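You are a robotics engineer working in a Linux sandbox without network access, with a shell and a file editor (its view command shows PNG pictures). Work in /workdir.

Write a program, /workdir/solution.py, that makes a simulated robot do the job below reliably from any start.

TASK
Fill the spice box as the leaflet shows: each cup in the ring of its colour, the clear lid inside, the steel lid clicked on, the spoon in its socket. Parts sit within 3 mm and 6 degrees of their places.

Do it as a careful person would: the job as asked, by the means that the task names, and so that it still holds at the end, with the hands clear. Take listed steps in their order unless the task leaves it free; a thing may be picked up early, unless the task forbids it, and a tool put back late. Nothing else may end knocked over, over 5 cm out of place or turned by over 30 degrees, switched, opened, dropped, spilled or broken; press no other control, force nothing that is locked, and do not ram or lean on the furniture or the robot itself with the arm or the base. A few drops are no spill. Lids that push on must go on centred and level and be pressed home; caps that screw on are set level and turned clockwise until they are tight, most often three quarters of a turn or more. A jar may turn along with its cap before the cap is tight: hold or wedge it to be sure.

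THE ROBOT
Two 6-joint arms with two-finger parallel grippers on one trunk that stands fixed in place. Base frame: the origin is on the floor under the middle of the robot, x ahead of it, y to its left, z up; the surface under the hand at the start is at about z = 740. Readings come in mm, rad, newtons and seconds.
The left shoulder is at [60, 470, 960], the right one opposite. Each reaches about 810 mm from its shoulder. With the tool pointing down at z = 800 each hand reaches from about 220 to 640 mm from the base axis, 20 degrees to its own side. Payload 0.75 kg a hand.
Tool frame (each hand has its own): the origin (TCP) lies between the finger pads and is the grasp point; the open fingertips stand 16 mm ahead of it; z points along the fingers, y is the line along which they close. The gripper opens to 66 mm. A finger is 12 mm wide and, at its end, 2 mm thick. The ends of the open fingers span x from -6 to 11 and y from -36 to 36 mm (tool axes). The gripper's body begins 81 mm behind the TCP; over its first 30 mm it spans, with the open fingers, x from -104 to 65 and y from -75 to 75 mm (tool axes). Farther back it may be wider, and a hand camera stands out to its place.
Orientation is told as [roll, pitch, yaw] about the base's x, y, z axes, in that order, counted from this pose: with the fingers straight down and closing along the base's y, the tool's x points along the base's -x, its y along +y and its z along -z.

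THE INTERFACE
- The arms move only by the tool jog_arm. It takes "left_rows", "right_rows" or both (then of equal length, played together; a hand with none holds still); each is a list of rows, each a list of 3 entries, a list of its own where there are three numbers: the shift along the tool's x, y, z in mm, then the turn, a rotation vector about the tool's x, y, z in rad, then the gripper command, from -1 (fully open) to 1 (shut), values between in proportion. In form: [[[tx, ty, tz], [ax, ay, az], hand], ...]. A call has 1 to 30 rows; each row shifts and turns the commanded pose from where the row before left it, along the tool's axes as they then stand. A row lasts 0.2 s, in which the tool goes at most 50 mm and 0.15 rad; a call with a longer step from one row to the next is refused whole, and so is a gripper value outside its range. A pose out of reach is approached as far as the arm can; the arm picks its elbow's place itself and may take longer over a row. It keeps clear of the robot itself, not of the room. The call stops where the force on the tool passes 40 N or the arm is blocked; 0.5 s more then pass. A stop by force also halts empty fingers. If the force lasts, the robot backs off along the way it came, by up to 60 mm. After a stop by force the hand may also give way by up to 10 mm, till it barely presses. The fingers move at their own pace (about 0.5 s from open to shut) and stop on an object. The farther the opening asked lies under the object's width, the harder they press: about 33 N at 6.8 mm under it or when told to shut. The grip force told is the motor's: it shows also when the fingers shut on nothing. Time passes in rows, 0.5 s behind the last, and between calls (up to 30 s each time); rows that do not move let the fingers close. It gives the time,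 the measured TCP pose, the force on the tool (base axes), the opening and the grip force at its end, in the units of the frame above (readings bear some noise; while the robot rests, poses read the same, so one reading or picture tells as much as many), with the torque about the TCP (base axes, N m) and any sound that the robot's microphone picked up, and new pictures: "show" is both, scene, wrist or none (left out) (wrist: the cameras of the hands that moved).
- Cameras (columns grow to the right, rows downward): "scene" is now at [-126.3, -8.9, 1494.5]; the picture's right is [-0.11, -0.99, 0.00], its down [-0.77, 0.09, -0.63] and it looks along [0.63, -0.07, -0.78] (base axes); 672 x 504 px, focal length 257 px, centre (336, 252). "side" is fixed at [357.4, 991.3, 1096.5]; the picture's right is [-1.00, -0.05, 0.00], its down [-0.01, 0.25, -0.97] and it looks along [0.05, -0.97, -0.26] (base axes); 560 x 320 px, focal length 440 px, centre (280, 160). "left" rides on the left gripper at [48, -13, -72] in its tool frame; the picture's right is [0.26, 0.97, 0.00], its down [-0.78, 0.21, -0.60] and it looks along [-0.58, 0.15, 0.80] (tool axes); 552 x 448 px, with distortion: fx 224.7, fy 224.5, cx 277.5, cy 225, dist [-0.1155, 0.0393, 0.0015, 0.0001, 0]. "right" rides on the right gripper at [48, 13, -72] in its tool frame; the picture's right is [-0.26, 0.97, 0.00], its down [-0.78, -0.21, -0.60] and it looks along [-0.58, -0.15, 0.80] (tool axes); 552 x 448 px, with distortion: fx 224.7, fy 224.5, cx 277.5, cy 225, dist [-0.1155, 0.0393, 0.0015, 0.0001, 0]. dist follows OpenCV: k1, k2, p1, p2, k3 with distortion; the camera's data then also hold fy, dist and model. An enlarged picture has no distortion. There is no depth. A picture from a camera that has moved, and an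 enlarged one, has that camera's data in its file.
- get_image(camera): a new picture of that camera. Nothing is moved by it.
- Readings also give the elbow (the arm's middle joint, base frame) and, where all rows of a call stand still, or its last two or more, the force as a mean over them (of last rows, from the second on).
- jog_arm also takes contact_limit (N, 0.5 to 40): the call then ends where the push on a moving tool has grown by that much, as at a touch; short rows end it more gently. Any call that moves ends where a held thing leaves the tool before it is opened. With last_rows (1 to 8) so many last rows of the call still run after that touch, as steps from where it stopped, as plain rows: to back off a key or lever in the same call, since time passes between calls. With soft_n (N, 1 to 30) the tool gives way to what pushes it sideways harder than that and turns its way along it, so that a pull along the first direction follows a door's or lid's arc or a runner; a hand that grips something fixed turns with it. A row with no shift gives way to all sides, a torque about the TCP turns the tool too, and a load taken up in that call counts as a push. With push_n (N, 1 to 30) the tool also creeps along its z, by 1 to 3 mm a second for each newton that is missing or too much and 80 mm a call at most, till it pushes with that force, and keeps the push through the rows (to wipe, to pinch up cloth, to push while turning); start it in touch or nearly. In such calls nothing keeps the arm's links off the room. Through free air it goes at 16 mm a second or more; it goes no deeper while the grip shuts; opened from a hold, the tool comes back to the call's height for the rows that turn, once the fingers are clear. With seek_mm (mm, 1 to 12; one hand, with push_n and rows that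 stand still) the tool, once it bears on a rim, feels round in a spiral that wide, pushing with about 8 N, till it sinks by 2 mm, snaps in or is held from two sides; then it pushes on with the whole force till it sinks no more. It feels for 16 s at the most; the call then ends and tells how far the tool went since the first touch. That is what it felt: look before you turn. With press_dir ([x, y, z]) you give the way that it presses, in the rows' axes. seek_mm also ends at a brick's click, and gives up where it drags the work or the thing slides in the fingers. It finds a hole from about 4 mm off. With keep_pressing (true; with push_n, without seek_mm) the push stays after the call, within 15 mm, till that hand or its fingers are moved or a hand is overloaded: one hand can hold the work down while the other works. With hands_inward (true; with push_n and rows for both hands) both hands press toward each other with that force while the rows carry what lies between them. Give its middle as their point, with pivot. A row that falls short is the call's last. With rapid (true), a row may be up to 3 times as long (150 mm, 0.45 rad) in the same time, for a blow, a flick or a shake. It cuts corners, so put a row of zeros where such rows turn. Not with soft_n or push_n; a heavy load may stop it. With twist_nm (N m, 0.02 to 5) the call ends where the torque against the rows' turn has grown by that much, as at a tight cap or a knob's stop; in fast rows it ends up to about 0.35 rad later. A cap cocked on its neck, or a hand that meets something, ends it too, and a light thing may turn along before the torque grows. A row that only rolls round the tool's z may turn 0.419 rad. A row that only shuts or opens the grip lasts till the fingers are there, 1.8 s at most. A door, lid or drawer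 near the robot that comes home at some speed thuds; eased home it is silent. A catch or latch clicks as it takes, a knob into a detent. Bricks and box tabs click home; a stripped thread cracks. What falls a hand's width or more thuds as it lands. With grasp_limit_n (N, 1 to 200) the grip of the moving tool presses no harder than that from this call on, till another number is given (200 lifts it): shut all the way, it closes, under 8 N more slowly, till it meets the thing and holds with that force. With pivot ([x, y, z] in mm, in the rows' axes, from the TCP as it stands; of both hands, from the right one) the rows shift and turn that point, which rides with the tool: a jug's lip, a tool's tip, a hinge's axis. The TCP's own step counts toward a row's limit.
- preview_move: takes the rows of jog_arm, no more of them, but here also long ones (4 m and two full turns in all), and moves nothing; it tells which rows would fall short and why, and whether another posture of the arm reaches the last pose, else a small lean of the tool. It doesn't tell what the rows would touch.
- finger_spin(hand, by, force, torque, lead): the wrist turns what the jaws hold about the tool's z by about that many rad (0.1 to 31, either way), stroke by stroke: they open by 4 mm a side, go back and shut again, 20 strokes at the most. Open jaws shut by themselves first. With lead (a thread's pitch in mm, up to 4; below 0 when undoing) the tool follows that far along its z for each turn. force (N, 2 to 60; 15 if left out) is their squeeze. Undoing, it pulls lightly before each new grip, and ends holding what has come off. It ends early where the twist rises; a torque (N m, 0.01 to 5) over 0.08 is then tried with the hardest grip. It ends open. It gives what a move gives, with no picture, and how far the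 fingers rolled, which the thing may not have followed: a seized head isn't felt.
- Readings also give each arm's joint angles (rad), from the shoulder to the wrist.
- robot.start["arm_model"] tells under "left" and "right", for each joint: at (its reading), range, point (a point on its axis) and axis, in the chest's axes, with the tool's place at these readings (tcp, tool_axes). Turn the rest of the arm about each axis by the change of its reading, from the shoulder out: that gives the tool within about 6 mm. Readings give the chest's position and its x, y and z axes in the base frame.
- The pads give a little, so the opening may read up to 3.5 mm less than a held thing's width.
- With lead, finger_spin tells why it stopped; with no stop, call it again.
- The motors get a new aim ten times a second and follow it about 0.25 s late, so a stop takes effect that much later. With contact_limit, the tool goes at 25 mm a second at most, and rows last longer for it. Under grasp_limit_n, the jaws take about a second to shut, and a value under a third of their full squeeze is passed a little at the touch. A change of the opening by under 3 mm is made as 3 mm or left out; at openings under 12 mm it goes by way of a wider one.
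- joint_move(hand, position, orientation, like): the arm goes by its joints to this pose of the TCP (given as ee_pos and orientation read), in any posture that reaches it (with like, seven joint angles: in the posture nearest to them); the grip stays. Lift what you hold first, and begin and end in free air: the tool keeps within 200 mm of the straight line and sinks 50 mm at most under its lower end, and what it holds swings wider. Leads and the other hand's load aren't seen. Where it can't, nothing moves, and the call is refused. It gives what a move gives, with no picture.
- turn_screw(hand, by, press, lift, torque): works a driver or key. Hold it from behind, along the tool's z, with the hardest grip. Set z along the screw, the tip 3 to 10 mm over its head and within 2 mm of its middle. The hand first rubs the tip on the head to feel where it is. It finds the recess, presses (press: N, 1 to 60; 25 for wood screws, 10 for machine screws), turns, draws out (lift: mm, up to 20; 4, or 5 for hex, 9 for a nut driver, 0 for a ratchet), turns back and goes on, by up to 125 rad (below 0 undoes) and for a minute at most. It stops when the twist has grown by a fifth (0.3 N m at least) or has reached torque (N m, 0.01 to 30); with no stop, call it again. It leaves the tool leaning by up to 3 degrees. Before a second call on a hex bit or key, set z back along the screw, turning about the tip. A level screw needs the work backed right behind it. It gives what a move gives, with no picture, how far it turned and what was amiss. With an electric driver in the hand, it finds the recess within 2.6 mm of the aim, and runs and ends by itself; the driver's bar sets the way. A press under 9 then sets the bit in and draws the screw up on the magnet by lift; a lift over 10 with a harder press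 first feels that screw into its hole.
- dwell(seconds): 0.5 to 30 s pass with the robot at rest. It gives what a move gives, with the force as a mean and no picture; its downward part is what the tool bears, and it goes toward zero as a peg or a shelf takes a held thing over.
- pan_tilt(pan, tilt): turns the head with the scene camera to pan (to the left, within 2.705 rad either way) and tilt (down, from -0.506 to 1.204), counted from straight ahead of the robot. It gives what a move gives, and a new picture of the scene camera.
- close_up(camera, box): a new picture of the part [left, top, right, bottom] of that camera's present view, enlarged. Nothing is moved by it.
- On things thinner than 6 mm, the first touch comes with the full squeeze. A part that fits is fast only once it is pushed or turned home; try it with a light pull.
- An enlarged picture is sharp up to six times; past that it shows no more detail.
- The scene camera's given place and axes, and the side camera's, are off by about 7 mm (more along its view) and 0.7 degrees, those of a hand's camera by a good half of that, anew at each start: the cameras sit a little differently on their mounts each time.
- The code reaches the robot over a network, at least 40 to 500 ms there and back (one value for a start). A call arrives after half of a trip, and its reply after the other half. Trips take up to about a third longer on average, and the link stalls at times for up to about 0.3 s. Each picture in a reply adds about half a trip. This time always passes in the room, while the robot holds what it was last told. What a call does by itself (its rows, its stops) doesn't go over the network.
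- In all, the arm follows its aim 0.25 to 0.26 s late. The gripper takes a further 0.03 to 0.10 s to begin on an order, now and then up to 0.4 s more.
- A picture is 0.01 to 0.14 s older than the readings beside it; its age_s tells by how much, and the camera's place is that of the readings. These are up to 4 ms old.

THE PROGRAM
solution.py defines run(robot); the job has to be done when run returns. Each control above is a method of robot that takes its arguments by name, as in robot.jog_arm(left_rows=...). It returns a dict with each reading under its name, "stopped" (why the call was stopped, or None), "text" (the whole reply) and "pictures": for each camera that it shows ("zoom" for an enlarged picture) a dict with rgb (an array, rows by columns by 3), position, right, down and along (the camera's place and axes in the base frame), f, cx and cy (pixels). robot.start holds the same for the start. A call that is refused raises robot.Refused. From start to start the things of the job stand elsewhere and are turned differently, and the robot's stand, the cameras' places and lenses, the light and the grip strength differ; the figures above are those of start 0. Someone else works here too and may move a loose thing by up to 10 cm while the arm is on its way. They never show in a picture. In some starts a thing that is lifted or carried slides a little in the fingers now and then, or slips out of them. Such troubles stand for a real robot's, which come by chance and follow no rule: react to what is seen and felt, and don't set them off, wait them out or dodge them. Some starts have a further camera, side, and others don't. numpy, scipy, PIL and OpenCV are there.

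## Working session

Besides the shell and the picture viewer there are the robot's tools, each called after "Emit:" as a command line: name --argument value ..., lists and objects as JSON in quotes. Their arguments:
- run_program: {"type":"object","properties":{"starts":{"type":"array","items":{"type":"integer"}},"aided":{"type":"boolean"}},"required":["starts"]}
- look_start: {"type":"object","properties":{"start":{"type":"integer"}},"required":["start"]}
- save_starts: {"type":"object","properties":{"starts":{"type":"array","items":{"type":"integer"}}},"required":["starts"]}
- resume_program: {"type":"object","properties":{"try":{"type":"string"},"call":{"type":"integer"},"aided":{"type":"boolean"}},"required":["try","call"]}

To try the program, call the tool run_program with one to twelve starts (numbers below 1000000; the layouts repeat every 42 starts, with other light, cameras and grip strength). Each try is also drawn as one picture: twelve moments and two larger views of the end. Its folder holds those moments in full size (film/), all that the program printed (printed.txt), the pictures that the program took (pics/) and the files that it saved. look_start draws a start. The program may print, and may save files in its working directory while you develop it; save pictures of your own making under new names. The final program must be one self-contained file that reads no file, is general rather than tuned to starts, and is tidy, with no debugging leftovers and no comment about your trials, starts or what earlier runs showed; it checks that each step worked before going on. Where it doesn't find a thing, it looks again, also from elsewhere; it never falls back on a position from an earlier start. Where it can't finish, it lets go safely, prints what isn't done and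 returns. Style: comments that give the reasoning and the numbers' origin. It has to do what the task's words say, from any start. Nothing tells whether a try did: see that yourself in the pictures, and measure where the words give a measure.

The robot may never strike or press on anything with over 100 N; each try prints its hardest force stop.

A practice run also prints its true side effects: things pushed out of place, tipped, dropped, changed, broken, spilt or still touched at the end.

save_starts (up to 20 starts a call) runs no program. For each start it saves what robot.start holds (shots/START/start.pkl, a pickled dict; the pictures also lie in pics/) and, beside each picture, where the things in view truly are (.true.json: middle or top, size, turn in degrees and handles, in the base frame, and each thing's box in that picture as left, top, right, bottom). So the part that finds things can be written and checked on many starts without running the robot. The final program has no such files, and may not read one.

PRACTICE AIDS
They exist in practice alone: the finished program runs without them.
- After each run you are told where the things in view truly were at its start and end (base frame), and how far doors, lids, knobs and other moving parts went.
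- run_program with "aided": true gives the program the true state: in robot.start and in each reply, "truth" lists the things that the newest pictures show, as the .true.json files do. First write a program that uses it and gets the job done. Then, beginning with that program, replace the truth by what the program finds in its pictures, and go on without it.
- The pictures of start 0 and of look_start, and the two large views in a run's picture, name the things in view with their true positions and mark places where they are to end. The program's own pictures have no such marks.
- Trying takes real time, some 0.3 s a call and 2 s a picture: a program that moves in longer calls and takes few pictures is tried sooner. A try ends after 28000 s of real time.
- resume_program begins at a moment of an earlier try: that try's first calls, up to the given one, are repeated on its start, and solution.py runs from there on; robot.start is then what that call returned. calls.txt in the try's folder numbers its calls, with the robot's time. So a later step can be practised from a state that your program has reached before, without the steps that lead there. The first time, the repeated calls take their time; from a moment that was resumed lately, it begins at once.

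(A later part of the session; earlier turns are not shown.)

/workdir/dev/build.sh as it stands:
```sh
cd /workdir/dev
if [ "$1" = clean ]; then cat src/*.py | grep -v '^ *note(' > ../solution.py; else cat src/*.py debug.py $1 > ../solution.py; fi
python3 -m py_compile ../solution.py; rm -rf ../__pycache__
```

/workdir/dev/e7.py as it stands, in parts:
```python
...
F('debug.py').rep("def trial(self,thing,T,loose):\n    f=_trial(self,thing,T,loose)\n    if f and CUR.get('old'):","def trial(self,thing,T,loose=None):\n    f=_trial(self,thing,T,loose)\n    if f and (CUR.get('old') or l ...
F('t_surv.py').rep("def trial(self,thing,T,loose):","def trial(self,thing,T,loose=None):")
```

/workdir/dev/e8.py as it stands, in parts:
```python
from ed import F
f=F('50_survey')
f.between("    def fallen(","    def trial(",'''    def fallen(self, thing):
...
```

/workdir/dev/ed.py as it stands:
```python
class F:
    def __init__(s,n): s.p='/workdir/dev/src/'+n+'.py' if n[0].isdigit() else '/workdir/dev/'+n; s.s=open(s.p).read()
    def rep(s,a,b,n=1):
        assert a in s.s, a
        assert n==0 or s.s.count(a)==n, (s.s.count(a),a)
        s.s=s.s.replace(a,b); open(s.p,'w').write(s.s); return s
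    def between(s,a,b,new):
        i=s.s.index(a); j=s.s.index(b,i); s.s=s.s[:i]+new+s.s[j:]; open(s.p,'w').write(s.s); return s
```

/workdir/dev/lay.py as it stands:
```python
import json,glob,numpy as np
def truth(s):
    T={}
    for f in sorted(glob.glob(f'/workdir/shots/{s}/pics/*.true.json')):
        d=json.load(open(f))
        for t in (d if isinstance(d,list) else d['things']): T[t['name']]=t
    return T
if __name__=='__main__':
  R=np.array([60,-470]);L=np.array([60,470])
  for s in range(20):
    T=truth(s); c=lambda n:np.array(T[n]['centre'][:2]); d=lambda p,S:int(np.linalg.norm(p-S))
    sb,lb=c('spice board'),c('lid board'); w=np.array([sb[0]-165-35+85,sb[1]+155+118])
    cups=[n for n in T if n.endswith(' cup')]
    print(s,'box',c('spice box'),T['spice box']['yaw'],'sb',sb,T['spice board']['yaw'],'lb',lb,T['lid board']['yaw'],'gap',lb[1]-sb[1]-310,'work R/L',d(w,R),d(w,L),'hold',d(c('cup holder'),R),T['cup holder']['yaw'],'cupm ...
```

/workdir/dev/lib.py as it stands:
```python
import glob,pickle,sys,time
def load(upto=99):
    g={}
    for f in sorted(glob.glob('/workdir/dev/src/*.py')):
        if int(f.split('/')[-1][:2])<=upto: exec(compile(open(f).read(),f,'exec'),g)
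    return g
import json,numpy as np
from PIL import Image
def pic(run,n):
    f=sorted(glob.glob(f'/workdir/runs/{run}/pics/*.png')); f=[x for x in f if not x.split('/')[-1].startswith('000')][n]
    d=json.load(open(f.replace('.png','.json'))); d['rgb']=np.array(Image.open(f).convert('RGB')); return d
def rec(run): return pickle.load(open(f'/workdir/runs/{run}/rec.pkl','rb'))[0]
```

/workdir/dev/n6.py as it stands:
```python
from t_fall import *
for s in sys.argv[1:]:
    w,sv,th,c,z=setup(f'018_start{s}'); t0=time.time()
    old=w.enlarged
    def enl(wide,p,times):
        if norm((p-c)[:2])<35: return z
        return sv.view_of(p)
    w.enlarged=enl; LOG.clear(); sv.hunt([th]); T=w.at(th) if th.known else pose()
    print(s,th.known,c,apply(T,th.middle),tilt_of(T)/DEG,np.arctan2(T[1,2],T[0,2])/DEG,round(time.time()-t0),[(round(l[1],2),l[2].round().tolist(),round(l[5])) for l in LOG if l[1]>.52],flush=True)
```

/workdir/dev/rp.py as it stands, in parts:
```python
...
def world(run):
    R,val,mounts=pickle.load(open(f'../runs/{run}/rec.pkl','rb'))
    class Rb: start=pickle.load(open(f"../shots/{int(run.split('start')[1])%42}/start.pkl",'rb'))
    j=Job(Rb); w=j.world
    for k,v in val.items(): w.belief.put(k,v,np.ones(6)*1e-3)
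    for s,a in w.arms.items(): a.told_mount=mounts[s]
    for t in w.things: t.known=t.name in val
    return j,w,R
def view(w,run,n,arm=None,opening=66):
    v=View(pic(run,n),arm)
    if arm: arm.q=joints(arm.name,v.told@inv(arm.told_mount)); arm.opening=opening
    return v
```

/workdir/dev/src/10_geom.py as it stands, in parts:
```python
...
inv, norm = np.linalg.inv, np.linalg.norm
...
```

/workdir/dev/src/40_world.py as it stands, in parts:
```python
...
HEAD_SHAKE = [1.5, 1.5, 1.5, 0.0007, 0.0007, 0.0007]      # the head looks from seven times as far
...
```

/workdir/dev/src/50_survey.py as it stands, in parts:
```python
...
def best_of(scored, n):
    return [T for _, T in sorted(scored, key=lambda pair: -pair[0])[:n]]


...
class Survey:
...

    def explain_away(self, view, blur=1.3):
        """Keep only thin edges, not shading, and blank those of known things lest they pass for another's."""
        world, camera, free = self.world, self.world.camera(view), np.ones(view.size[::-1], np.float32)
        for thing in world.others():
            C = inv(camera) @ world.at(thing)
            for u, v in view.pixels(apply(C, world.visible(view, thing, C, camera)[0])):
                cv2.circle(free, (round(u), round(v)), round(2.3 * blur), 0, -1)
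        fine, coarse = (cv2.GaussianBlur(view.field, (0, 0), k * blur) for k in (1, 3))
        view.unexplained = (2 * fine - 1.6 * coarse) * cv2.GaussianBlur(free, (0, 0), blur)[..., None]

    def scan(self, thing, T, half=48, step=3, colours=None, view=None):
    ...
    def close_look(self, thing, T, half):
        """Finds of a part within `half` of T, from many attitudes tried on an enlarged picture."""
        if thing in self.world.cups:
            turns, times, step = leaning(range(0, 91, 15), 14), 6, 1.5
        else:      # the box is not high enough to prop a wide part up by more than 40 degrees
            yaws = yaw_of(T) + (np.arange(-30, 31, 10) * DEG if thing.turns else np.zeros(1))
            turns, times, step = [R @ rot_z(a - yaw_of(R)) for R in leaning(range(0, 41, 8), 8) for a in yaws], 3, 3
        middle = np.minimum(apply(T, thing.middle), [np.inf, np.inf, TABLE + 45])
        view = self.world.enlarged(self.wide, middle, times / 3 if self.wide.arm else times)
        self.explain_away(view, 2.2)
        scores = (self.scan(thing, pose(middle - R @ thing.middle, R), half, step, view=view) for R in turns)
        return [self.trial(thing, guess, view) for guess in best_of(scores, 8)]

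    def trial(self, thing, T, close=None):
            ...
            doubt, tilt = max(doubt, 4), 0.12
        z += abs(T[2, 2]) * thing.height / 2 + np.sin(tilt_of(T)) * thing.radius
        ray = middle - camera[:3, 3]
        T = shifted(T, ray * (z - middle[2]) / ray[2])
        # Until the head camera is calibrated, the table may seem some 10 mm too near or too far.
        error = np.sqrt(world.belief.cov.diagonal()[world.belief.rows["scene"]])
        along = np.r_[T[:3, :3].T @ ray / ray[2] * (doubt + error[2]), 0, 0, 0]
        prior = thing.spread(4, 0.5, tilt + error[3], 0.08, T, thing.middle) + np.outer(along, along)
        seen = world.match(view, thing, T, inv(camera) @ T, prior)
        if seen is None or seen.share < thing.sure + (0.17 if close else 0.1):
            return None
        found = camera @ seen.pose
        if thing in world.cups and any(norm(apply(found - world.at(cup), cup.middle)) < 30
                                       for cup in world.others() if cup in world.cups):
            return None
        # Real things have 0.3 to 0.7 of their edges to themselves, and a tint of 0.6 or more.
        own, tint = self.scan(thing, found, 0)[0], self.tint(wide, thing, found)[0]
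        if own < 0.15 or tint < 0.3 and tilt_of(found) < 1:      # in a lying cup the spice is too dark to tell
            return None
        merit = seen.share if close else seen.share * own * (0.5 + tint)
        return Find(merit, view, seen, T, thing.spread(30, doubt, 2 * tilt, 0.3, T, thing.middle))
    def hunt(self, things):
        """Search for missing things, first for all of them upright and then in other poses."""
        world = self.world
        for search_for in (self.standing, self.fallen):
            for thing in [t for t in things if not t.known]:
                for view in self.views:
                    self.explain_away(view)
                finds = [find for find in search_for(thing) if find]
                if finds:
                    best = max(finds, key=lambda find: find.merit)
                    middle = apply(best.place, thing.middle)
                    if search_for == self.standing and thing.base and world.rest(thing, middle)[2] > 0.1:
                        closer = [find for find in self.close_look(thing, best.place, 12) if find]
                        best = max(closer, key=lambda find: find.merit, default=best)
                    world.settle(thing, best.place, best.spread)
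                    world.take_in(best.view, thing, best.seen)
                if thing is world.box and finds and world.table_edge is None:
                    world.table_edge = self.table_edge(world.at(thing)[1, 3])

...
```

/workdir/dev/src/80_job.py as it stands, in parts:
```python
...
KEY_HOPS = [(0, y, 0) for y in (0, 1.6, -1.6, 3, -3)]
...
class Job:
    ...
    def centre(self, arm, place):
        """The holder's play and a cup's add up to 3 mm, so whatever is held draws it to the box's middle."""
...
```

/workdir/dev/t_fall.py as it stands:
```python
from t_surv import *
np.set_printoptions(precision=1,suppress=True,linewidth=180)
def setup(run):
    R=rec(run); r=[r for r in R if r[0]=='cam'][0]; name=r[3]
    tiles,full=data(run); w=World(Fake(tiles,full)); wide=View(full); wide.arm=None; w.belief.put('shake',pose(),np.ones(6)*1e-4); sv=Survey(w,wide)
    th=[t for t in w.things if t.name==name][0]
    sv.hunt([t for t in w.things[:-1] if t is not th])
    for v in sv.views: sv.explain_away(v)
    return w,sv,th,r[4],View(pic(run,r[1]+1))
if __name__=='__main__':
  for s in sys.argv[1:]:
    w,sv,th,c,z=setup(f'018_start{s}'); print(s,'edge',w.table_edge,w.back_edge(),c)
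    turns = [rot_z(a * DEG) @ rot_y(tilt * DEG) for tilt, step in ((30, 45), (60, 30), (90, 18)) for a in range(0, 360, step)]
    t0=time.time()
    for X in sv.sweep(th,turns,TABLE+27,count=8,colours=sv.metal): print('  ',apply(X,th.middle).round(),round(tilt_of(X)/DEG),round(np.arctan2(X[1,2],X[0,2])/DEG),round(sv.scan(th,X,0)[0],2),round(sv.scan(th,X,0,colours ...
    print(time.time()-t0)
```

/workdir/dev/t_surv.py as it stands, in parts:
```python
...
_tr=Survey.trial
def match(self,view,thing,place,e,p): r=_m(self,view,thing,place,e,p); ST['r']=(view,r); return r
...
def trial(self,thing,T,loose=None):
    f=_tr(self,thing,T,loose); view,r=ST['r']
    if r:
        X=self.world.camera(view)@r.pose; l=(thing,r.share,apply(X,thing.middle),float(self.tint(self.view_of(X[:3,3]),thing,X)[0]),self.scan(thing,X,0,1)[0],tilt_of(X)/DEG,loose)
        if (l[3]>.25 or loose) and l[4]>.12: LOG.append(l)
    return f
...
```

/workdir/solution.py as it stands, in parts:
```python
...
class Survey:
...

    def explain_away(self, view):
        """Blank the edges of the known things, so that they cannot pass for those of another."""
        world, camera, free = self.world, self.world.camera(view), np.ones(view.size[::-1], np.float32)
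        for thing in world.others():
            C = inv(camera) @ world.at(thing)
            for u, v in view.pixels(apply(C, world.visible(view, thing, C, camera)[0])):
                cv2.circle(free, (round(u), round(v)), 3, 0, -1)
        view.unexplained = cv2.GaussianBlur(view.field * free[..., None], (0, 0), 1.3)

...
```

```bash
cd /workdir/dev && python3 - <<'E'
from ed import F
f=F('50_survey')
f.rep("def explain_away(self, view, blur=1.3):","def explain_away(self, view):")
f.rep("round(2.3 * blur), 0, -1)","3, 0, -1)")
f.rep("""        fine, coarse = (cv2.GaussianBlur(view.field, (0, 0), k * blur) for k in (1, 3))
        view.unexplained = (2 * fine - 1.6 * coarse) * cv2.GaussianBlur(free, (0, 0), blur)[..., None]
""","""        fine, coarse = (cv2.GaussianBlur(view.field, (0, 0), blur) for blur in (1.3, 3.5))
        view.unexplained = (2.6 * fine - 2.5 * coarse) * cv2.GaussianBlur(free, (0, 0), 1.3)[..., None]
""")
f.rep("self.explain_away(view, 2.2)","self.explain_away(view)")
f.rep("""        return [self.trial(thing, guess, view) for guess in best_of(scores, 8)]
""","""        return [self.trial(thing, guess, view) for guess in best_of(scores, 12)]
""")
f.rep('''        seen = world.match(view, thing, T, inv(camera) @ T, prior)
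        if seen is None or''','''        seen = world.match(view, thing, T, inv(camera) @ T, prior)
        if close and seen and seen.share > thing.sure:      # it may have locked on to the wrong one of two rims
            again = [world.match(view, thing, T, inv(camera) @ T, prior) for _ in range(3)]
            seen = max(filter(None, [seen] + again), key=lambda s: s.share)
        if seen is None or''')
F('t_surv.py').rep("f=_tr(self,thing,T,loose); view,r=ST['r']","f=_tr(self,thing,T,loose); view,r=ST['r']; r=f.seen if f else r")
E
( (python3 n6.py 1 43 6 48; python3 t_surv.py 016_start42 016_start47 016_start50 ) > a.txt 2>&1 & (python3 n6.py 7 49 15 57;python3 t_surv.py 016_start52 016_start53 016_start61) > b.txt 2>&1; wait); cat a.txt b.txt| sed 's/ x-//g; s/np.float[0-9]*//g' | cut -c1-330
```

```text
1 True [ 272. -309.  767.] [ 267.7 -309.   769.2] 23.24968197461914 179.4671420264299 10 [((0.62), [272.0, -313.0, 758.0], 19), ((0.52), [271.0, -320.0, 768.0], 40), ((0.59), [280.0, -325.0, 749.0], 30), ((0.6), [271.0, -319.0, 769.0], 41), ((0.8), [269.0, -310.0, 768.0], 23), ((0.79), [269.0, -309.0, 768.0], 23), ((0.63), [268.
43 True [ 272. -309.  767.] [ 261.1 -306.3  770.3] 22.990035781151757 179.66116337495316 9 [((0.76), [265.0, -309.0, 763.0], 23), ((0.62), [275.0, -325.0, 749.0], 34), ((0.64), [280.0, -325.0, 745.0], 38), ((0.8), [263.0, -308.0, 767.0], 23), ((0.62), [262.0, -308.0, 770.0], 51), ((0.65), [264.0, -316.0, 771.0], 41), ((0.8), [26
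6 True [ 639. -198.  767.] [ 631.  -186.9  769.7] 57.52448530193541 3.627684629752828 35 [((0.75), [631.0, -187.0, 770.0], 58), ((0.63), [641.0, -188.0, 765.0], 102), ((0.75), [631.0, -187.0, 770.0], 58), ((0.58), [654.0, -188.0, 751.0], 80)]
48 True [ 639. -198.  767.] [ 642.2 -202.8  768.4] 57.02223669321071 3.0826970454400757 32 [((0.71), [644.0, -203.0, 767.0], 57), ((0.55), [640.0, -203.0, 768.0], 81)]
016_start42 righ 79/62/60|left 81/76/73|box 71/78/67 x31/40/21|hold 87/87/64|stee 69/99/54|clea 81/100/49 x24/63/13|spoo 83/94/83|salt 72/95/54 x49/97/23|fenn 73/83/44|must 75/91/50|chil 73/76/49|turm 81/77/52 x45/29/21|rock 75/93/49|cumi 77/92/50 24s
016_start47 righ 80/76/62|left 82/76/67|box 71/72/65 x30/40/22|hold 82/85/66 t5/5|stee 70/99/56|clea 80/100/45 x27/82/13|spoo 84/93/83|salt 70/96/52 x45/84/43|fenn 73/79/48|must 74/95/57|chil 82/77/63L x69/40/31L|turm 78/76/58L x47/33/22|rock 71/92/40|cumi 80/94/47 31s
016_start50 righ 81/73/62|left 83/76/77|box 71/80/66 x35/40/14|hold 87/74/64 x37/29/13 t4/4|stee 73/98/53|clea 82/100/50|spoo 84/91/83 x49/39/28|salt 78/96/53 x34/87/37|fenn 78/84/48|must 81/96/48|chil 88/78/64L|turm 84/74/56L x45/29/17|rock 74/91/42 x26/28/14|cumi 79/93/48 33s
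7 True [ 270. -155.  766.] [ 270.8 -144.7  765.8] 20.455755758408227 -179.79518025429408 9 [((0.6), [266.0, -147.0, 766.0], 11), ((0.68), [278.0, -149.0, 754.0], 20), ((0.68), [278.0, -148.0, 754.0], 19), ((0.68), [278.0, -148.0, 754.0], 20), ((0.72), [271.0, -145.0, 767.0], 20), ((0.69), [277.0, -148.0, 755.0], 20), ((0.68), [2
49 True [ 270. -155.  766.] [ 283.  -151.9  772.3] 20.250170715410817 -179.09042972955274 36 [((0.57), [295.0, -157.0, 756.0], 29), ((0.73), [286.0, -153.0, 767.0], 20), ((0.66), [294.0, -156.0, 758.0], 27), ((0.63), [293.0, -156.0, 759.0], 27), ((0.67), [294.0, -156.0, 757.0], 27), ((0.65), [293.0, -156.0, 759.0], 27), ((0.62),
15 True [ 243. -383.  761.] [ 239.1 -386.1  765.4] 90.18254660983042 -178.17896658075347 35 [((0.8), [239.0, -386.0, 765.0], 90), ((0.8), [239.0, -386.0, 765.0], 90), ((0.62), [236.0, -387.0, 763.0], 89), ((0.52), [244.0, -385.0, 766.0], 64), ((0.8), [239.0, -386.0, 765.0], 90)]
57 True [ 243. -383.  761.] [ 231.4 -382.8  765.9] 90.07517180507442 -178.88659618504758 35 [((0.81), [231.0, -383.0, 766.0], 90), ((0.81), [231.0, -383.0, 766.0], 90), ((0.54), [230.0, -384.0, 763.0], 50), ((0.62), [228.0, -383.0, 765.0], 89), ((0.55), [229.0, -384.0, 764.0], 50), ((0.54), [238.0, -383.0, 765.0], 64), ((0.8), [
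016_start52 righ 84/68/59|left 83/77/67|box 70/52/64 x47/40/19|hold 88/68/60|stee 77/95/52|clea 80/100/44|spoo 86/85/79 x46/30/28|salt 79/97/45 x46/96/14|fenn 74/83/41|must 80/95/44|chil 77/79/42|turm 81/78/56 x52/29/14|rock 69/86/33|cumi 79/93/53 24s
016_start53 righ 82/55/65|left 83/77/70|box 71/77/64 x46/40/15|hold 87/66/58|stee 76/96/53|clea 78/100/46|spoo 83/86/78 x47/60/12|salt 73/95/48 x46/96/22|fenn 72/85/38|must 76/92/45|chil 79/79/41|turm 79/77/51|rock 72/81/45|cumi 72/94/34 25s
016_start61 righ 81/61/64|left 83/75/72|box 70/75/64 x31/40/17|hold 86/75/63|stee 70/99/56|clea 82/99/49|spoo 85/83/87 x44/32/14|salt 77/90/50 x45/96/22|fenn 75/79/44|must 78/90/54|chil 74/78/44|turm 72/71/49|rock 73/92/41|cumi 78/90/56L 30s
```

```bash
cd /workdir/dev && sh build.sh
```

```text
(no output)
```

Emit:
run_program --starts '[1,6,7,15,48,57,84,92,94,101]' --aided true

```text
start 1: the program ran to its end; ended at 564 s after 318 calls; force stops 0; side effects: none; picture: runs/019_start1/film.png
truly, at the start (base frame, mm): spice box middle [490.0, -32.0, 768.0], turned -90.0 degrees; cup holder middle [577.0, -411.0, 755.0], turned -146.0 degrees; salt cup middle [400.0, -270.0, 770.0], turned -90.0 degrees; turmeric cup middle [345.0, -407.0, 770.0], turned 71.0 degrees; mustard seed cup middle [497.0, -240.0, 770.0], turned -66.0 degrees; fennel cup middle [390.0, -347.0, 770.0], turned -90.0 degrees; chilli powder cup middle [590.0, -174.0, 770.0], turned -14.0 degrees; cumin cup middle [272.0, -309.0, 767.0], turned -112.0 degrees; rock salt cup middle [371.0, -182.0, 770.0], turned -59.0 degrees; clear inner lid middle [358.0, 206.0, 759.0], turned -98.0 degrees; spice spoon middle [315.0, -190.0, 791.0], turned -90.0 degrees; spice box lid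 middle [523.0, 310.0, 774.0], turned -98.0 degrees; spice board middle [450.0, -315.0, 755.0], turned -90.0 degrees; lid board middle [445.0, 260.0, 744.0], turned -98.0 degrees
truly, at the end (base frame, mm): spice box middle [459.0, -30.0, 768.0], turned -94.0 degrees; cup holder middle [460.0, -17.0, 755.0], turned -94.0 degrees; salt cup middle [460.0, -16.0, 766.0], turned -109.0 degrees; turmeric cup middle [457.0, -73.0, 766.0], turned -173.0 degrees; mustard seed cup middle [507.0, -48.0, 766.0], turned 155.0 degrees; fennel cup middle [511.0, 7.0, 766.0], turned 41.0 degrees; chilli powder cup middle [465.0, 39.0, 766.0], turned 11.0 degrees; cumin cup middle [414.0, 15.0, 766.0], turned 176.0 degrees; rock salt cup middle [410.0, -41.0, 766.0], turned 146.0 degrees; clear inner lid middle [461.0, -18.0, 798.0], turned -146.0 degrees; spice spoon middle [453.0, -122.0, 792.0], turned -93.0 degrees; spice box lid middle [460.0, -17.0, 813.0], turned -147.0 degrees; spice board middle [450.0, -315.0, 755.0], turned -90.0 degrees; lid board middle [445.0, 260.0, 744.0], turned -98.0 degrees; yellow t-shirt middle [633.0, -641.0, 772.0], its own corners (two of the hem, then the upper outer ends) [[554.0, -645.0, 741.0], [626.0, -637.0, 741.0], [682.0, -739.0, 741.0], [578.0, -564.0, 741.0]], the middle of its top edge [717.0, -664.0, 745.0], 21% lying open; blue napkin middle [642.0, 568.0, 765.0], its own corners [[600.0, 576.0, 741.0], [638.0, 678.0, 741.0], [592.0, 587.0, 789.0], [707.0, 444.0, 743.0]], 21% lying open
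[561] END hold1y0 salt1 fenn1 must1 chil1 turm1 rock1 cumi1 clea1 stee0 spoo1y1t3

start 6: the program ran to its end; ended at 692 s after 381 calls; force stops 0; side effects: none; picture: runs/019_start6/film.png
truly, at the start (base frame, mm): spice box middle [495.0, 24.0, 768.0], turned -93.0 degrees; cup holder middle [544.0, -334.0, 759.0], turned 12.0 degrees; salt cup middle [400.0, -220.0, 770.0], turned -90.0 degrees; turmeric cup middle [288.0, -363.0, 770.0], turned 25.0 degrees; mustard seed cup middle [474.0, -166.0, 770.0], turned 96.0 degrees; fennel cup middle [390.0, -297.0, 770.0], turned -90.0 degrees; chilli powder cup middle [639.0, -198.0, 767.0], turned -13.0 degrees; cumin cup middle [298.0, -52.0, 761.0], turned 122.0 degrees; rock salt cup middle [305.0, -211.0, 770.0], turned 81.0 degrees; clear inner lid middle [385.0, 243.0, 759.0], turned -87.0 degrees; spice spoon middle [315.0, -140.0, 791.0], turned -90.0 degrees; spice box lid middle [526.0, 377.0, 774.0], turned -87.0 degrees; spice board middle [450.0, -265.0, 755.0], turned -90.0 degrees; lid board middle [459.0, 314.0, 744.0], turned -87.0 degrees; spice box leaflet middle [767.0, 2.0, 873.0], turned -93.0 degrees
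truly, at the end (base frame, mm): spice box middle [448.0, 32.0, 768.0], turned -91.0 degrees; cup holder middle [447.0, 45.0, 755.0], turned -90.0 degrees; salt cup middle [448.0, 44.0, 766.0], turned -76.0 degrees; turmeric cup middle [448.0, -11.0, 766.0], turned 57.0 degrees; mustard seed cup middle [497.0, 17.0, 766.0], turned 36.0 degrees; fennel cup middle [496.0, 73.0, 766.0], turned -120.0 degrees; chilli powder cup middle [448.0, 102.0, 766.0], turned 89.0 degrees; cumin cup middle [398.0, 73.0, 766.0], turned 107.0 degrees; rock salt cup middle [399.0, 18.0, 766.0], turned 37.0 degrees; clear inner lid middle [448.0, 45.0, 798.0], turned -101.0 degrees; spice spoon middle [446.0, -60.0, 792.0], turned -91.0 degrees; spice box lid middle [448.0, 45.0, 813.0], turned -117.0 degrees; lid board middle [459.0, 314.0, 744.0], turned -87.0 degrees; spice board middle [450.0, -265.0, 755.0], turned -90.0 degrees; yellow t-shirt middle [633.0, -591.0, 772.0], its own corners (two of the hem, then the upper outer ends) [[554.0, -595.0, 741.0], [626.0, -587.0, 741.0], [682.0, -689.0, 741.0], [578.0, -514.0, 741.0]], the middle of its top edge [717.0, -614.0, 745.0], 21% lying open; blue napkin middle [642.0, 618.0, 765.0], its own corners [[600.0, 626.0, 741.0], [638.0, 728.0, 741.0], [592.0, 637.0, 789.0], [707.0, 494.0, 743.0]], 21% lying open
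[689] END hold1y1 salt1 fenn1 must1 chil2 turm1 rock0 cumi2 clea0 stee0 spoo2y0

start 7: the program ran to its end; ended at 790 s after 389 calls; force stops 0; side effects: none; picture: runs/019_start7/film.png
truly, at the start (base frame, mm): spice box middle [490.0, 68.0, 768.0], turned -90.0 degrees; cup holder middle [564.0, -302.0, 756.0], turned -176.0 degrees; salt cup middle [400.0, -170.0, 770.0], turned -90.0 degrees; turmeric cup middle [422.0, -363.0, 770.0], turned 165.0 degrees; mustard seed cup middle [476.0, -76.0, 770.0], turned 134.0 degrees; fennel cup middle [425.0, -254.0, 770.0], turned -95.0 degrees; chilli powder cup middle [578.0, -106.0, 770.0], turned 115.0 degrees; cumin cup middle [270.0, -155.0, 766.0], turned -90.0 degrees; rock salt cup middle [284.0, -17.0, 761.0], turned 105.0 degrees; clear inner lid middle [356.0, 286.0, 759.0], turned -87.0 degrees; spice spoon middle [315.0, -90.0, 791.0], turned -90.0 degrees; spice box lid middle [497.0, 420.0, 774.0], turned -87.0 degrees; spice board middle [450.0, -215.0, 755.0], turned -90.0 degrees; lid board middle [430.0, 356.0, 744.0], turned -87.0 degrees
truly, at the end (base frame, mm): spice box middle [469.0, 68.0, 768.0], turned -85.0 degrees; cup holder middle [466.0, 82.0, 755.0], turned -84.0 degrees; salt cup middle [467.0, 82.0, 766.0], turned -39.0 degrees; turmeric cup middle [472.0, 27.0, 766.0], turned -115.0 degrees; mustard seed cup middle [518.0, 59.0, 766.0], turned 79.0 degrees; fennel cup middle [513.0, 115.0, 766.0], turned -121.0 degrees; chilli powder cup middle [462.0, 138.0, 766.0], turned 151.0 degrees; cumin cup middle [415.0, 105.0, 766.0], turned -175.0 degrees; rock salt cup middle [421.0, 51.0, 766.0], turned -174.0 degrees; clear inner lid middle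 [467.0, 81.0, 798.0], turned -107.0 degrees; spice spoon middle [476.0, -25.0, 792.0], turned -86.0 degrees; spice box lid middle [467.0, 81.0, 813.0], turned -141.0 degrees; lid board middle [430.0, 356.0, 744.0], turned -87.0 degrees; yellow t-shirt middle [633.0, -541.0, 772.0], its own corners (two of the hem, then the upper outer ends) [[554.0, -545.0, 741.0], [626.0, -537.0, 741.0], [682.0, -639.0, 741.0], [578.0, -464.0, 741.0]], the middle of its top edge [717.0, -564.0, 745.0], 21% lying open; blue napkin middle [642.0, 668.0, 765.0], its own corners [[600.0, 676.0, 741.0], [638.0, 778.0, 741.0], [592.0, 687.0, 789.0], [707.0, 544.0, 743.0]], 21% lying open; spice board middle [450.0, -215.0, 755.0], turned -90.0 degrees
[784] END hold2y1 salt1 fenn2 must2 chil2 turm2 rock2 cumi2 clea1 stee1 spoo1y-1t3

start 15: the program ran to its end; ended at 886 s after 479 calls; force stops 0; side effects: none; picture: runs/019_start15/film.png
truly, at the start (base frame, mm): spice box middle [476.0, 16.0, 768.0], turned -91.0 degrees; cup holder middle [572.0, -356.0, 756.0], turned -69.0 degrees; salt cup middle [400.0, -220.0, 770.0], turned -90.0 degrees; turmeric cup middle [243.0, -383.0, 761.0], turned 92.0 degrees; mustard seed cup middle [305.0, -52.0, 761.0], turned -75.0 degrees; fennel cup middle [390.0, -297.0, 770.0], turned -90.0 degrees; chilli powder cup middle [565.0, -204.0, 770.0], turned 89.0 degrees; cumin cup middle [304.0, -210.0, 770.0], turned 172.0 degrees; rock salt cup middle [484.0, -155.0, 770.0], turned 155.0 degrees; clear inner lid middle [384.0, 230.0, 759.0], turned -86.0 degrees; spice spoon middle [315.0, -140.0, 791.0], turned -90.0 degrees; spice box lid middle [523.0, 365.0, 774.0], turned -86.0 degrees; lid board middle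 [457.0, 301.0, 744.0], turned -86.0 degrees; spice board middle [450.0, -265.0, 755.0], turned -90.0 degrees
truly, at the end (base frame, mm): spice box middle [433.0, -1.0, 768.0], turned -93.0 degrees; cup holder middle [432.0, 11.0, 755.0], turned -93.0 degrees; salt cup middle [433.0, 12.0, 766.0], turned -171.0 degrees; turmeric cup middle [430.0, -45.0, 766.0], turned -51.0 degrees; mustard seed cup middle [480.0, -19.0, 766.0], turned -109.0 degrees; fennel cup middle [482.0, 37.0, 766.0], turned -122.0 degrees; chilli powder cup middle [436.0, 66.0, 766.0], turned 57.0 degrees; cumin cup middle [385.0, 41.0, 766.0], turned -177.0 degrees; rock salt cup middle [383.0, -14.0, 766.0], turned -81.0 degrees; clear inner lid middle [434.0, 11.0, 798.0], turned -68.0 degrees; spice spoon middle [429.0, -95.0, 792.0], turned -92.0 degrees; spice box lid middle [433.0, 12.0, 813.0], turned -121.0 degrees; lid board middle [457.0, 300.0, 744.0], turned -86.0 degrees; spice board middle [450.0, -265.0, 755.0], turned -90.0 degrees; yellow t-shirt middle [633.0, -591.0, 772.0], its own corners (two of the hem, then the upper outer ends) [[554.0, -595.0, 741.0], [626.0, -587.0, 741.0], [682.0, -689.0, 741.0], [578.0, -514.0, 741.0]], the middle of its top edge [717.0, -614.0, 745.0], 21% lying open; blue napkin middle [642.0, 618.0, 765.0], its own corners [[600.0, 626.0, 741.0], [638.0, 728.0, 741.0], [592.0, 637.0, 789.0], [707.0, 494.0, 743.0]], 21% lying open
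[160] Trouble: the right hand does not see the salt where it should be.
[348] Trouble: the hand does not get the chilli over its place.
[558] Trouble: stopped in row 5 (right hand): the held thing left the tool.
[753] Trouble: stopped in row 5 (left hand): the held thing left the tool.
[884] END hold2y0 salt1 fenn2 must1 chil2 turm1 rock1 cumi2 clea1 stee1 spoo1y1

start 48: the program ran to its end; ended at 793 s after 406 calls; force stops 0; side effects: none; picture: runs/019_start48/film.png
truly, at the start (base frame, mm): spice box middle [495.0, 24.0, 768.0], turned -93.0 degrees; cup holder middle [544.0, -334.0, 759.0], turned 12.0 degrees; salt cup middle [400.0, -220.0, 770.0], turned -90.0 degrees; turmeric cup middle [288.0, -363.0, 770.0], turned 25.0 degrees; mustard seed cup middle [474.0, -166.0, 770.0], turned 96.0 degrees; fennel cup middle [390.0, -297.0, 770.0], turned -90.0 degrees; chilli powder cup middle [639.0, -198.0, 767.0], turned -13.0 degrees; cumin cup middle [298.0, -52.0, 761.0], turned 122.0 degrees; rock salt cup middle [305.0, -211.0, 770.0], turned 81.0 degrees; clear inner lid middle [385.0, 244.0, 759.0], turned -87.0 degrees; spice spoon middle [315.0, -140.0, 791.0], turned -90.0 degrees; spice box lid middle [526.0, 378.0, 774.0], turned -87.0 degrees; spice board middle [450.0, -265.0, 755.0], turned -90.0 degrees; lid board middle [459.0, 314.0, 744.0], turned -87.0 degrees
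truly, at the end (base frame, mm): spice box middle [463.0, 15.0, 768.0], turned -94.0 degrees; cup holder middle [464.0, 29.0, 755.0], turned -94.0 degrees; salt cup middle [463.0, 30.0, 766.0], turned -79.0 degrees; turmeric cup middle [459.0, -26.0, 766.0], turned 52.0 degrees; mustard seed cup middle [510.0, -3.0, 766.0], turned 137.0 degrees; fennel cup middle [515.0, 54.0, 766.0], turned -125.0 degrees; chilli powder cup middle [468.0, 86.0, 766.0], turned 12.0 degrees; cumin cup middle [417.0, 59.0, 766.0], turned 149.0 degrees; rock salt cup middle [414.0, 6.0, 766.0], turned 33.0 degrees; clear inner lid middle [464.0, 28.0, 798.0], turned -105.0 degrees; spice spoon middle [456.0, -77.0, 792.0], turned -95.0 degrees; spice box lid middle [464.0, 28.0, 813.0], turned -121.0 degrees; lid board middle [459.0, 314.0, 744.0], turned -87.0 degrees; spice board middle [450.0, -265.0, 755.0], turned -90.0 degrees; yellow t-shirt middle [633.0, -590.0, 772.0], its own corners (two of the hem, then the upper outer ends) [[554.0, -595.0, 741.0], [626.0, -587.0, 741.0], [682.0, -689.0, 741.0], [579.0, -513.0, 741.0]], the middle of its top edge [717.0, -613.0, 745.0], 21% lying open; blue napkin middle [641.0, 618.0, 765.0], its own corners [[600.0, 626.0, 741.0], [638.0, 728.0, 741.0], [592.0, 637.0, 789.0], [707.0, 494.0, 743.0]], 21% lying open
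[788] END hold1y0 salt2 fenn2 must0 chil2 turm2 rock3 cumi1 clea0 stee0 spoo1y-1

start 57: the program ran to its end; ended at 633 s after 393 calls; force stops 0; side effects: none; picture: runs/019_start57/film.png
truly, at the start (base frame, mm): spice box middle [476.0, 16.0, 768.0], turned -91.0 degrees; cup holder middle [573.0, -355.0, 756.0], turned -69.0 degrees; salt cup middle [400.0, -220.0, 770.0], turned -90.0 degrees; turmeric cup middle [243.0, -383.0, 761.0], turned 92.0 degrees; mustard seed cup middle [305.0, -52.0, 761.0], turned -75.0 degrees; fennel cup middle [390.0, -297.0, 770.0], turned -90.0 degrees; chilli powder cup middle [565.0, -204.0, 770.0], turned 89.0 degrees; cumin cup middle [304.0, -210.0, 770.0], turned 172.0 degrees; rock salt cup middle [484.0, -155.0, 770.0], turned 155.0 degrees; clear inner lid middle [384.0, 230.0, 759.0], turned -86.0 degrees; spice spoon middle [315.0, -140.0, 791.0], turned -90.0 degrees; spice box lid middle [523.0, 365.0, 774.0], turned -86.0 degrees; spice board middle [450.0, -265.0, 755.0], turned -90.0 degrees; lid board middle [457.0, 301.0, 744.0], turned -86.0 degrees
truly, at the end (base frame, mm): spice box middle [436.0, 7.0, 768.0], turned -94.0 degrees; cup holder middle [437.0, 20.0, 755.0], turned -94.0 degrees; salt cup middle [438.0, 21.0, 766.0], turned -95.0 degrees; mustard seed cup middle [484.0, -11.0, 766.0], turned -95.0 degrees; fennel cup middle [488.0, 45.0, 766.0], turned -126.0 degrees; chilli powder cup middle [442.0, 77.0, 766.0], turned 98.0 degrees; cumin cup middle [392.0, 52.0, 766.0], turned 167.0 degrees; rock salt cup middle [387.0, -4.0, 766.0], turned 136.0 degrees; clear inner lid middle [438.0, 20.0, 798.0], turned -103.0 degrees; spice spoon middle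 [429.0, -85.0, 792.0], turned -94.0 degrees; spice box lid middle [437.0, 20.0, 813.0], turned -119.0 degrees; lid board middle [457.0, 301.0, 744.0], turned -86.0 degrees; spice board middle [450.0, -265.0, 755.0], turned -90.0 degrees; yellow t-shirt middle [633.0, -590.0, 772.0], its own corners (two of the hem, then the upper outer ends) [[554.0, -595.0, 741.0], [626.0, -587.0, 741.0], [682.0, -689.0, 741.0], [579.0, -513.0, 741.0]], the middle of its top edge [717.0, -613.0, 745.0], 21% lying open; blue napkin middle [641.0, 618.0, 765.0], its own corners [[600.0, 626.0, 741.0], [638.0, 728.0, 741.0], [592.0, 637.0, 789.0], [707.0, 494.0, 743.0]], 21% lying open
[631] END hold1y0 salt2 fenn1 must1 chil2 rock1 cumi2 clea1 stee0 spoo1y0t3

start 84: the program ran to its end; ended at 549 s after 365 calls; force stops 0; side effects: none; picture: runs/019_start84/film.png
truly, at the start (base frame, mm): spice box middle [490.0, 18.0, 768.0], turned -90.0 degrees; cup holder middle [533.0, -332.0, 759.0], turned -87.0 degrees; salt cup middle [401.0, -227.0, 770.0], turned -87.0 degrees; turmeric cup middle [309.0, -391.0, 770.0], turned -176.0 degrees; mustard seed cup middle [480.0, -190.0, 770.0], turned 95.0 degrees; fennel cup middle [394.0, -304.0, 770.0], turned -87.0 degrees; chilli powder cup middle [562.0, -145.0, 770.0], turned -87.0 degrees; cumin cup middle [390.0, -135.0, 770.0], turned -38.0 degrees; rock salt cup middle [300.0, -35.0, 761.0], turned -112.0 degrees; clear inner lid middle [373.0, 235.0, 759.0], turned -83.0 degrees; spice spoon middle [312.0, -151.0, 791.0], turned -87.0 degrees; spice box lid middle [505.0, 378.0, 774.0], turned -83.0 degrees; spice board middle [453.0, -270.0, 755.0], turned -87.0 degrees; lid board middle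 [442.0, 310.0, 744.0], turned -83.0 degrees
truly, at the end (base frame, mm): spice box middle [461.0, 17.0, 768.0], turned -89.0 degrees; cup holder middle [461.0, 31.0, 755.0], turned -90.0 degrees; salt cup middle [460.0, 30.0, 766.0], turned -87.0 degrees; turmeric cup middle [461.0, -26.0, 766.0], turned -55.0 degrees; mustard seed cup middle [511.0, 3.0, 766.0], turned 156.0 degrees; fennel cup middle [510.0, 59.0, 766.0], turned -14.0 degrees; chilli powder cup middle [461.0, 88.0, 766.0], turned -72.0 degrees; cumin cup middle [412.0, 58.0, 766.0], turned -97.0 degrees; rock salt cup middle [412.0, 2.0, 766.0], turned -127.0 degrees; clear inner lid middle [462.0, 29.0, 798.0], turned -97.0 degrees; spice spoon middle [463.0, -77.0, 792.0], turned -89.0 degrees; spice box lid middle [461.0, 30.0, 813.0], turned -114.0 degrees; lid board middle [442.0, 310.0, 744.0], turned -83.0 degrees; spice board middle [453.0, -270.0, 755.0], turned -87.0 degrees; yellow t-shirt middle [633.0, -591.0, 772.0], its own corners (two of the hem, then the upper outer ends) [[554.0, -595.0, 741.0], [626.0, -587.0, 741.0], [682.0, -689.0, 741.0], [578.0, -514.0, 741.0]], the middle of its top edge [717.0, -614.0, 745.0], 21% lying open; blue napkin middle [642.0, 618.0, 765.0], its own corners [[600.0, 626.0, 741.0], [638.0, 728.0, 741.0], [592.0, 637.0, 789.0], [707.0, 494.0, 743.0]], 21% lying open
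[173] Trouble: the right hand does not see the fennel where it should be.
[547] END hold1y-1 salt1 fenn1 must1 chil2 turm1 rock1 cumi1 clea2 stee0 spoo1y0

start 92: the program ran to its end; ended at 761 s after 369 calls; force stops 0; side effects: none; picture: runs/019_start92/film.png
truly, at the start (base frame, mm): spice box middle [490.0, 18.0, 768.0], turned -90.0 degrees; cup holder middle [581.0, -369.0, 755.0], turned -159.0 degrees; salt cup middle [448.0, -218.0, 770.0], turned -161.0 degrees; turmeric cup middle [420.0, -405.0, 770.0], turned 105.0 degrees; mustard seed cup middle [469.0, -126.0, 770.0], turned -47.0 degrees; fennel cup middle [384.0, -343.0, 770.0], turned -94.0 degrees; chilli powder cup middle [600.0, -126.0, 770.0], turned 143.0 degrees; cumin cup middle [324.0, -201.0, 770.0], turned -75.0 degrees; rock salt cup middle [315.0, -27.0, 761.0], turned -118.0 degrees; clear inner lid middle [386.0, 233.0, 759.0], turned -84.0 degrees; spice spoon middle [315.0, -140.0, 791.0], turned -90.0 degrees; spice box lid middle [520.0, 374.0, 774.0], turned -84.0 degrees; spice board middle [450.0, -265.0, 755.0], turned -90.0 degrees; lid board middle [456.0, 306.0, 744.0], turned -84.0 degrees
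truly, at the end (base frame, mm): spice box middle [461.0, 14.0, 768.0], turned -87.0 degrees; cup holder middle [462.0, 27.0, 755.0], turned -86.0 degrees; salt cup middle [462.0, 26.0, 766.0], turned -144.0 degrees; turmeric cup middle [465.0, -29.0, 766.0], turned -163.0 degrees; mustard seed cup middle [512.0, 1.0, 766.0], turned -164.0 degrees; fennel cup middle [508.0, 57.0, 766.0], turned -15.0 degrees; chilli powder cup middle [459.0, 83.0, 766.0], turned 177.0 degrees; cumin cup middle [412.0, 52.0, 766.0], turned -71.0 degrees; rock salt cup middle [415.0, -3.0, 766.0], turned -100.0 degrees; clear inner lid middle [461.0, 27.0, 798.0], turned -93.0 degrees; spice spoon middle [465.0, -79.0, 792.0], turned -86.0 degrees; spice box lid middle [461.0, 27.0, 813.0], turned -127.0 degrees; lid board middle [456.0, 306.0, 744.0], turned -84.0 degrees; spice board middle [450.0, -265.0, 755.0], turned -90.0 degrees; yellow t-shirt middle [633.0, -591.0, 772.0], its own corners (two of the hem, then the upper outer ends) [[554.0, -595.0, 741.0], [626.0, -587.0, 741.0], [682.0, -689.0, 741.0], [578.0, -514.0, 741.0]], the middle of its top edge [717.0, -614.0, 745.0], 21% lying open; blue napkin middle [642.0, 618.0, 765.0], its own corners [[600.0, 626.0, 741.0], [638.0, 728.0, 741.0], [592.0, 637.0, 789.0], [707.0, 494.0, 743.0]], 21% lying open
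[755] END hold2y1 salt2 fenn1 must2 chil2 turm2 rock2 cumi2 clea1 stee1 spoo1y1t2

start 94: the program ran to its end; ended at 564 s after 357 calls; force stops 0; side effects: none; picture: runs/019_start94/film.png
truly, at the start (base frame, mm): spice box middle [484.0, 29.0, 768.0], turned -92.0 degrees; cup holder middle [538.0, -340.0, 759.0], turned 84.0 degrees; salt cup middle [386.0, -225.0, 770.0], turned -87.0 degrees; turmeric cup middle [304.0, -378.0, 770.0], turned -66.0 degrees; mustard seed cup middle [424.0, -150.0, 770.0], turned -65.0 degrees; fennel cup middle [380.0, -302.0, 770.0], turned -87.0 degrees; chilli powder cup middle [578.0, -192.0, 770.0], turned 109.0 degrees; cumin cup middle [304.0, -49.0, 761.0], turned 125.0 degrees; rock salt cup middle [338.0, -162.0, 770.0], turned 12.0 degrees; clear inner lid middle [364.0, 254.0, 759.0], turned -91.0 degrees; spice spoon middle [297.0, -149.0, 791.0], turned -87.0 degrees; spice box lid middle [514.0, 378.0, 774.0], turned -91.0 degrees; lid board middle [443.0, 319.0, 744.0], turned -91.0 degrees; spice board middle [438.0, -267.0, 755.0], turned -87.0 degrees
truly, at the end (base frame, mm): spice box middle [454.0, 11.0, 768.0], turned -92.0 degrees; cup holder middle [454.0, 24.0, 755.0], turned -92.0 degrees; salt cup middle [454.0, 25.0, 766.0], turned -104.0 degrees; turmeric cup middle [451.0, -31.0, 766.0], turned -53.0 degrees; mustard seed cup middle [501.0, -6.0, 766.0], turned 8.0 degrees; fennel cup middle [505.0, 51.0, 766.0], turned 121.0 degrees; chilli powder cup middle [458.0, 81.0, 766.0], turned 121.0 degrees; cumin cup middle [407.0, 52.0, 766.0], turned 153.0 degrees; rock salt cup middle [405.0, -1.0, 766.0], turned -125.0 degrees; clear inner lid middle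 [454.0, 23.0, 798.0], turned -139.0 degrees; spice spoon middle [451.0, -83.0, 792.0], turned -92.0 degrees; spice box lid middle [455.0, 24.0, 813.0], turned -123.0 degrees; lid board middle [443.0, 319.0, 744.0], turned -91.0 degrees; spice board middle [438.0, -268.0, 755.0], turned -87.0 degrees; yellow t-shirt middle [633.0, -591.0, 772.0], its own corners (two of the hem, then the upper outer ends) [[554.0, -595.0, 741.0], [626.0, -587.0, 741.0], [682.0, -689.0, 741.0], [578.0, -514.0, 741.0]], the middle of its top edge [717.0, -614.0, 745.0], 21% lying open; blue napkin middle [642.0, 618.0, 765.0], its own corners [[600.0, 626.0, 741.0], [638.0, 728.0, 741.0], [592.0, 637.0, 789.0], [707.0, 494.0, 743.0]], 21% lying open
[168] Trouble: the right hand does not see the fennel where it should be.
[562] END hold1y0 salt1 fenn1 must1 chil2 turm2 rock1 cumi2 clea1 stee1 spoo1y0t3

start 101: the program ran to its end; ended at 602 s after 389 calls; force stops 0; side effects: none; picture: runs/019_start101/film.png
truly, at the start (base frame, mm): spice box middle [475.0, 72.0, 768.0], turned -86.0 degrees; cup holder middle [556.0, -310.0, 759.0], turned 108.0 degrees; salt cup middle [398.0, -176.0, 770.0], turned -89.0 degrees; turmeric cup middle [395.0, -366.0, 770.0], turned 63.0 degrees; mustard seed cup middle [322.0, -6.0, 761.0], turned -91.0 degrees; fennel cup middle [398.0, -236.0, 770.0], turned -172.0 degrees; chilli powder cup middle [559.0, -138.0, 770.0], turned -104.0 degrees; cumin cup middle [331.0, -187.0, 770.0], turned 44.0 degrees; rock salt cup middle [463.0, -100.0, 770.0], turned 177.0 degrees; clear inner lid middle [354.0, 310.0, 759.0], turned -94.0 degrees; spice spoon middle [311.0, -97.0, 791.0], turned -89.0 degrees; spice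 box lid middle [511.0, 425.0, 774.0], turned -94.0 degrees; spice board middle [449.0, -220.0, 755.0], turned -89.0 degrees; lid board middle [437.0, 370.0, 744.0], turned -94.0 degrees
truly, at the end (base frame, mm): spice box middle [449.0, 64.0, 768.0], turned -81.0 degrees; cup holder middle [448.0, 77.0, 755.0], turned -81.0 degrees; salt cup middle [448.0, 77.0, 766.0], turned -96.0 degrees; turmeric cup middle [456.0, 21.0, 766.0], turned 144.0 degrees; mustard seed cup middle [499.0, 57.0, 766.0], turned -111.0 degrees; fennel cup middle [491.0, 111.0, 766.0], turned 167.0 degrees; chilli powder cup middle [440.0, 132.0, 766.0], turned -96.0 degrees; cumin cup middle [395.0, 96.0, 766.0], turned 23.0 degrees; rock salt cup middle [405.0, 42.0, 766.0], turned 172.0 degrees; clear inner lid middle [447.0, 77.0, 798.0], turned -116.0 degrees; spice spoon middle [462.0, -28.0, 792.0], turned -82.0 degrees; spice box lid middle [447.0, 77.0, 813.0], turned -161.0 degrees; lid board middle [437.0, 370.0, 744.0], turned -94.0 degrees; yellow t-shirt middle [633.0, -541.0, 772.0], its own corners (two of the hem, then the upper outer ends) [[554.0, -545.0, 741.0], [626.0, -537.0, 741.0], [682.0, -639.0, 741.0], [578.0, -464.0, 741.0]], the middle of its top edge [717.0, -564.0, 745.0], 21% lying open; spice board middle [449.0, -219.0, 755.0], turned -89.0 degrees; blue napkin middle [642.0, 668.0, 765.0], its own corners [[600.0, 676.0, 741.0], [638.0, 778.0, 741.0], [592.0, 687.0, 789.0], [707.0, 544.0, 743.0]], 21% lying open
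[600] END hold1y0 salt1 fenn1 must0 chil2 turm1 rock2 cumi1 clea0 stee0 spoo2y-1t3
```

```bash
cd /workdir/runs; cp ../solution.py ../dev/good019.py; for s in 1 6 7 15 48 57 84 92 94 101; do echo "== $s $(grep -c down 019_start$s/log.txt) downs, $(grep -c centred 019_start$s/log.txt) centred:" $(grep -E "down" 019_start$s/log.txt | sed -E 's/.*down \[([^]]*)\].*/\1/' | awk '{printf "%s ", $3}'); done; grep -B4 -A6 "does not see" 019_start{15,84,94}/log.txt | cut -c1-230 | sed 's/019_start//; s/.log.txt//'
```

```text
== 1 11 downs, 2 centred: -0.8 -0.4 -0.7 -0. -0.5 0.2 0.1 0.3 0.9 1.7 -0.8
== 6 13 downs, 5 centred: 2.5 -0.4 -0.4 -0.3 set_down set_down -0.2 -0.6 0.3 0.1 1.3 1.2 -3.9
== 7 14 downs, 4 centred: set_down 5.2 2.1 -0.4 -0.7 -0.6 -0. -0. 0.2 0.1 3.9 1.3 1.8 1.4
== 15 17 downs, 1 centred: 3.8 1.6 0.2 13.1 -0.3 -0.3 set_down 0.5 set_down set_down 1.1 set_down 0.2 0.8 1.5 1.4 0.2
== 48 13 downs, 4 centred: 1.3 -0.3 0.4 0.7 set_down set_down -0.4 -0.3 -0.3 0.3 2.5 0.9 -1.7
== 57 15 downs, 4 centred: 1.6 0.3 0.3 -0.1 0.4 set_down set_down 0.4 0.4 0.6 4.8 3.7 0.6 1.9 -0.7
== 84 13 downs, 3 centred: 4.4 3.8 -0. -0.2 -0.1 0.3 0.3 -0.5 0.3 0.1 1.1 2.8 -2.5
== 92 12 downs, 3 centred: 0.9 -0. -0.5 0.1 -0.2 7.9 0. 0.8 0.3 1.6 2.2 -1.9
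== 94 11 downs, 3 centred: 0.6 -0.5 0.4 0.1 -0.2 -0.3 -0.1 0.5 0.8 1.8 -2.7
== 101 13 downs, 5 centred: set_down 2.5 -0. -0.3 0.1 17. 0.1 0.1 0.3 0.3 2.2 2.8 -2.8
15-[150] survey holder:[432  13 745]y-2T[433  11 755]e[-1  2  0]y-0@-2
15-[150] plan salt 9.03 right 18.00
15-[150] > pick salt call 69
15-[160] v26 r salt  False 0.09/0.14  117 [ 1.4 -0.6  0.3  0.1 -0.1 -0.1] T[ 389 -141  770]e[ 12 -77   0]
15:[160] Trouble: the right hand does not see the salt where it should be.
15-[160] > recover call 71
15-[167]   find salt  0.65 0.80 [ 389.6 -139.8  769.6] 0.28
15-[167] survey salt:[ 389 -140  749]T[ 389 -141  770]e[0 1 0]
15-[167] plan salt 10.06 right 18.00
15-[167] > pick salt call 76
15-[180] v30 r salt  True 0.53/0.53  110 [-4.1  0.6  0.5  0.1  0.   0. ] T[ 389 -141  770]e[-4  2  1]
--
84-[164] plan fennel 13.81 right 25.00
84-[164] > pick fennel call 94
84-[171] v32 r fennel  True 0.57/0.58  110 [ 0.9 -1.3 -1.6  0.   0.2 -0.1] T[ 394 -304  770]e[-1 -2  0]
84-[173] v33 r fennel  False 0.15/0.13  242 [-0.3 -0.4  0.1  0.  -0.  -0. ] T[ 419 -381  770]e[-26  75   0]
84:[173] Trouble: the right hand does not see the fennel where it should be.
84-[173] > recover call 98
84-[178]   find fennel  0.51 0.83 [ 419.6 -384.1  766.7] 0.08
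84-[178] survey fennel:[ 417 -382  749]T[ 419 -381  770]e[-2 -1  0]
84-[178] plan fennel 14.08 right 25.00
84-[178] > pick fennel call 103
84-[187] v37 r fennel  True 0.64/0.65  111 [ 0.5 -0.4 -0.9  0.2  0.1 -0. ] T[ 419 -381  770]e[-2 -1  0]
--
94-[161] survey salt:[441  10 746]T[441  11 766]e[ 0 -1  1]
94-[161] plan fennel 14.59 right 25.00
94-[161] > pick fennel call 86
94-[168] v32 r fennel  False 0.15/0.20  113 [-0.8 -1.2 -0.  -0.1  0.1 -0.1] T[ 361 -357  770]e[16 53  0]
94:[168] Trouble: the right hand does not see the fennel where it should be.
94-[168] > recover call 88
94-[172]   find fennel  0.52 0.79 [ 357.6 -373.   764.4] 0.12
94-[172] survey fennel:[ 354 -370  749]T[ 358 -368  770]e[-4 -2  0]
94-[172] plan fennel 14.90 right 30.00
94-[172] > pick fennel call 93
94-[180] v36 r fennel  True 0.71/0.72  76 [ 1.   0.1  1.4  0.2  0.3 -0. ] T[ 358 -368  770]e[-3 -2  1]
```

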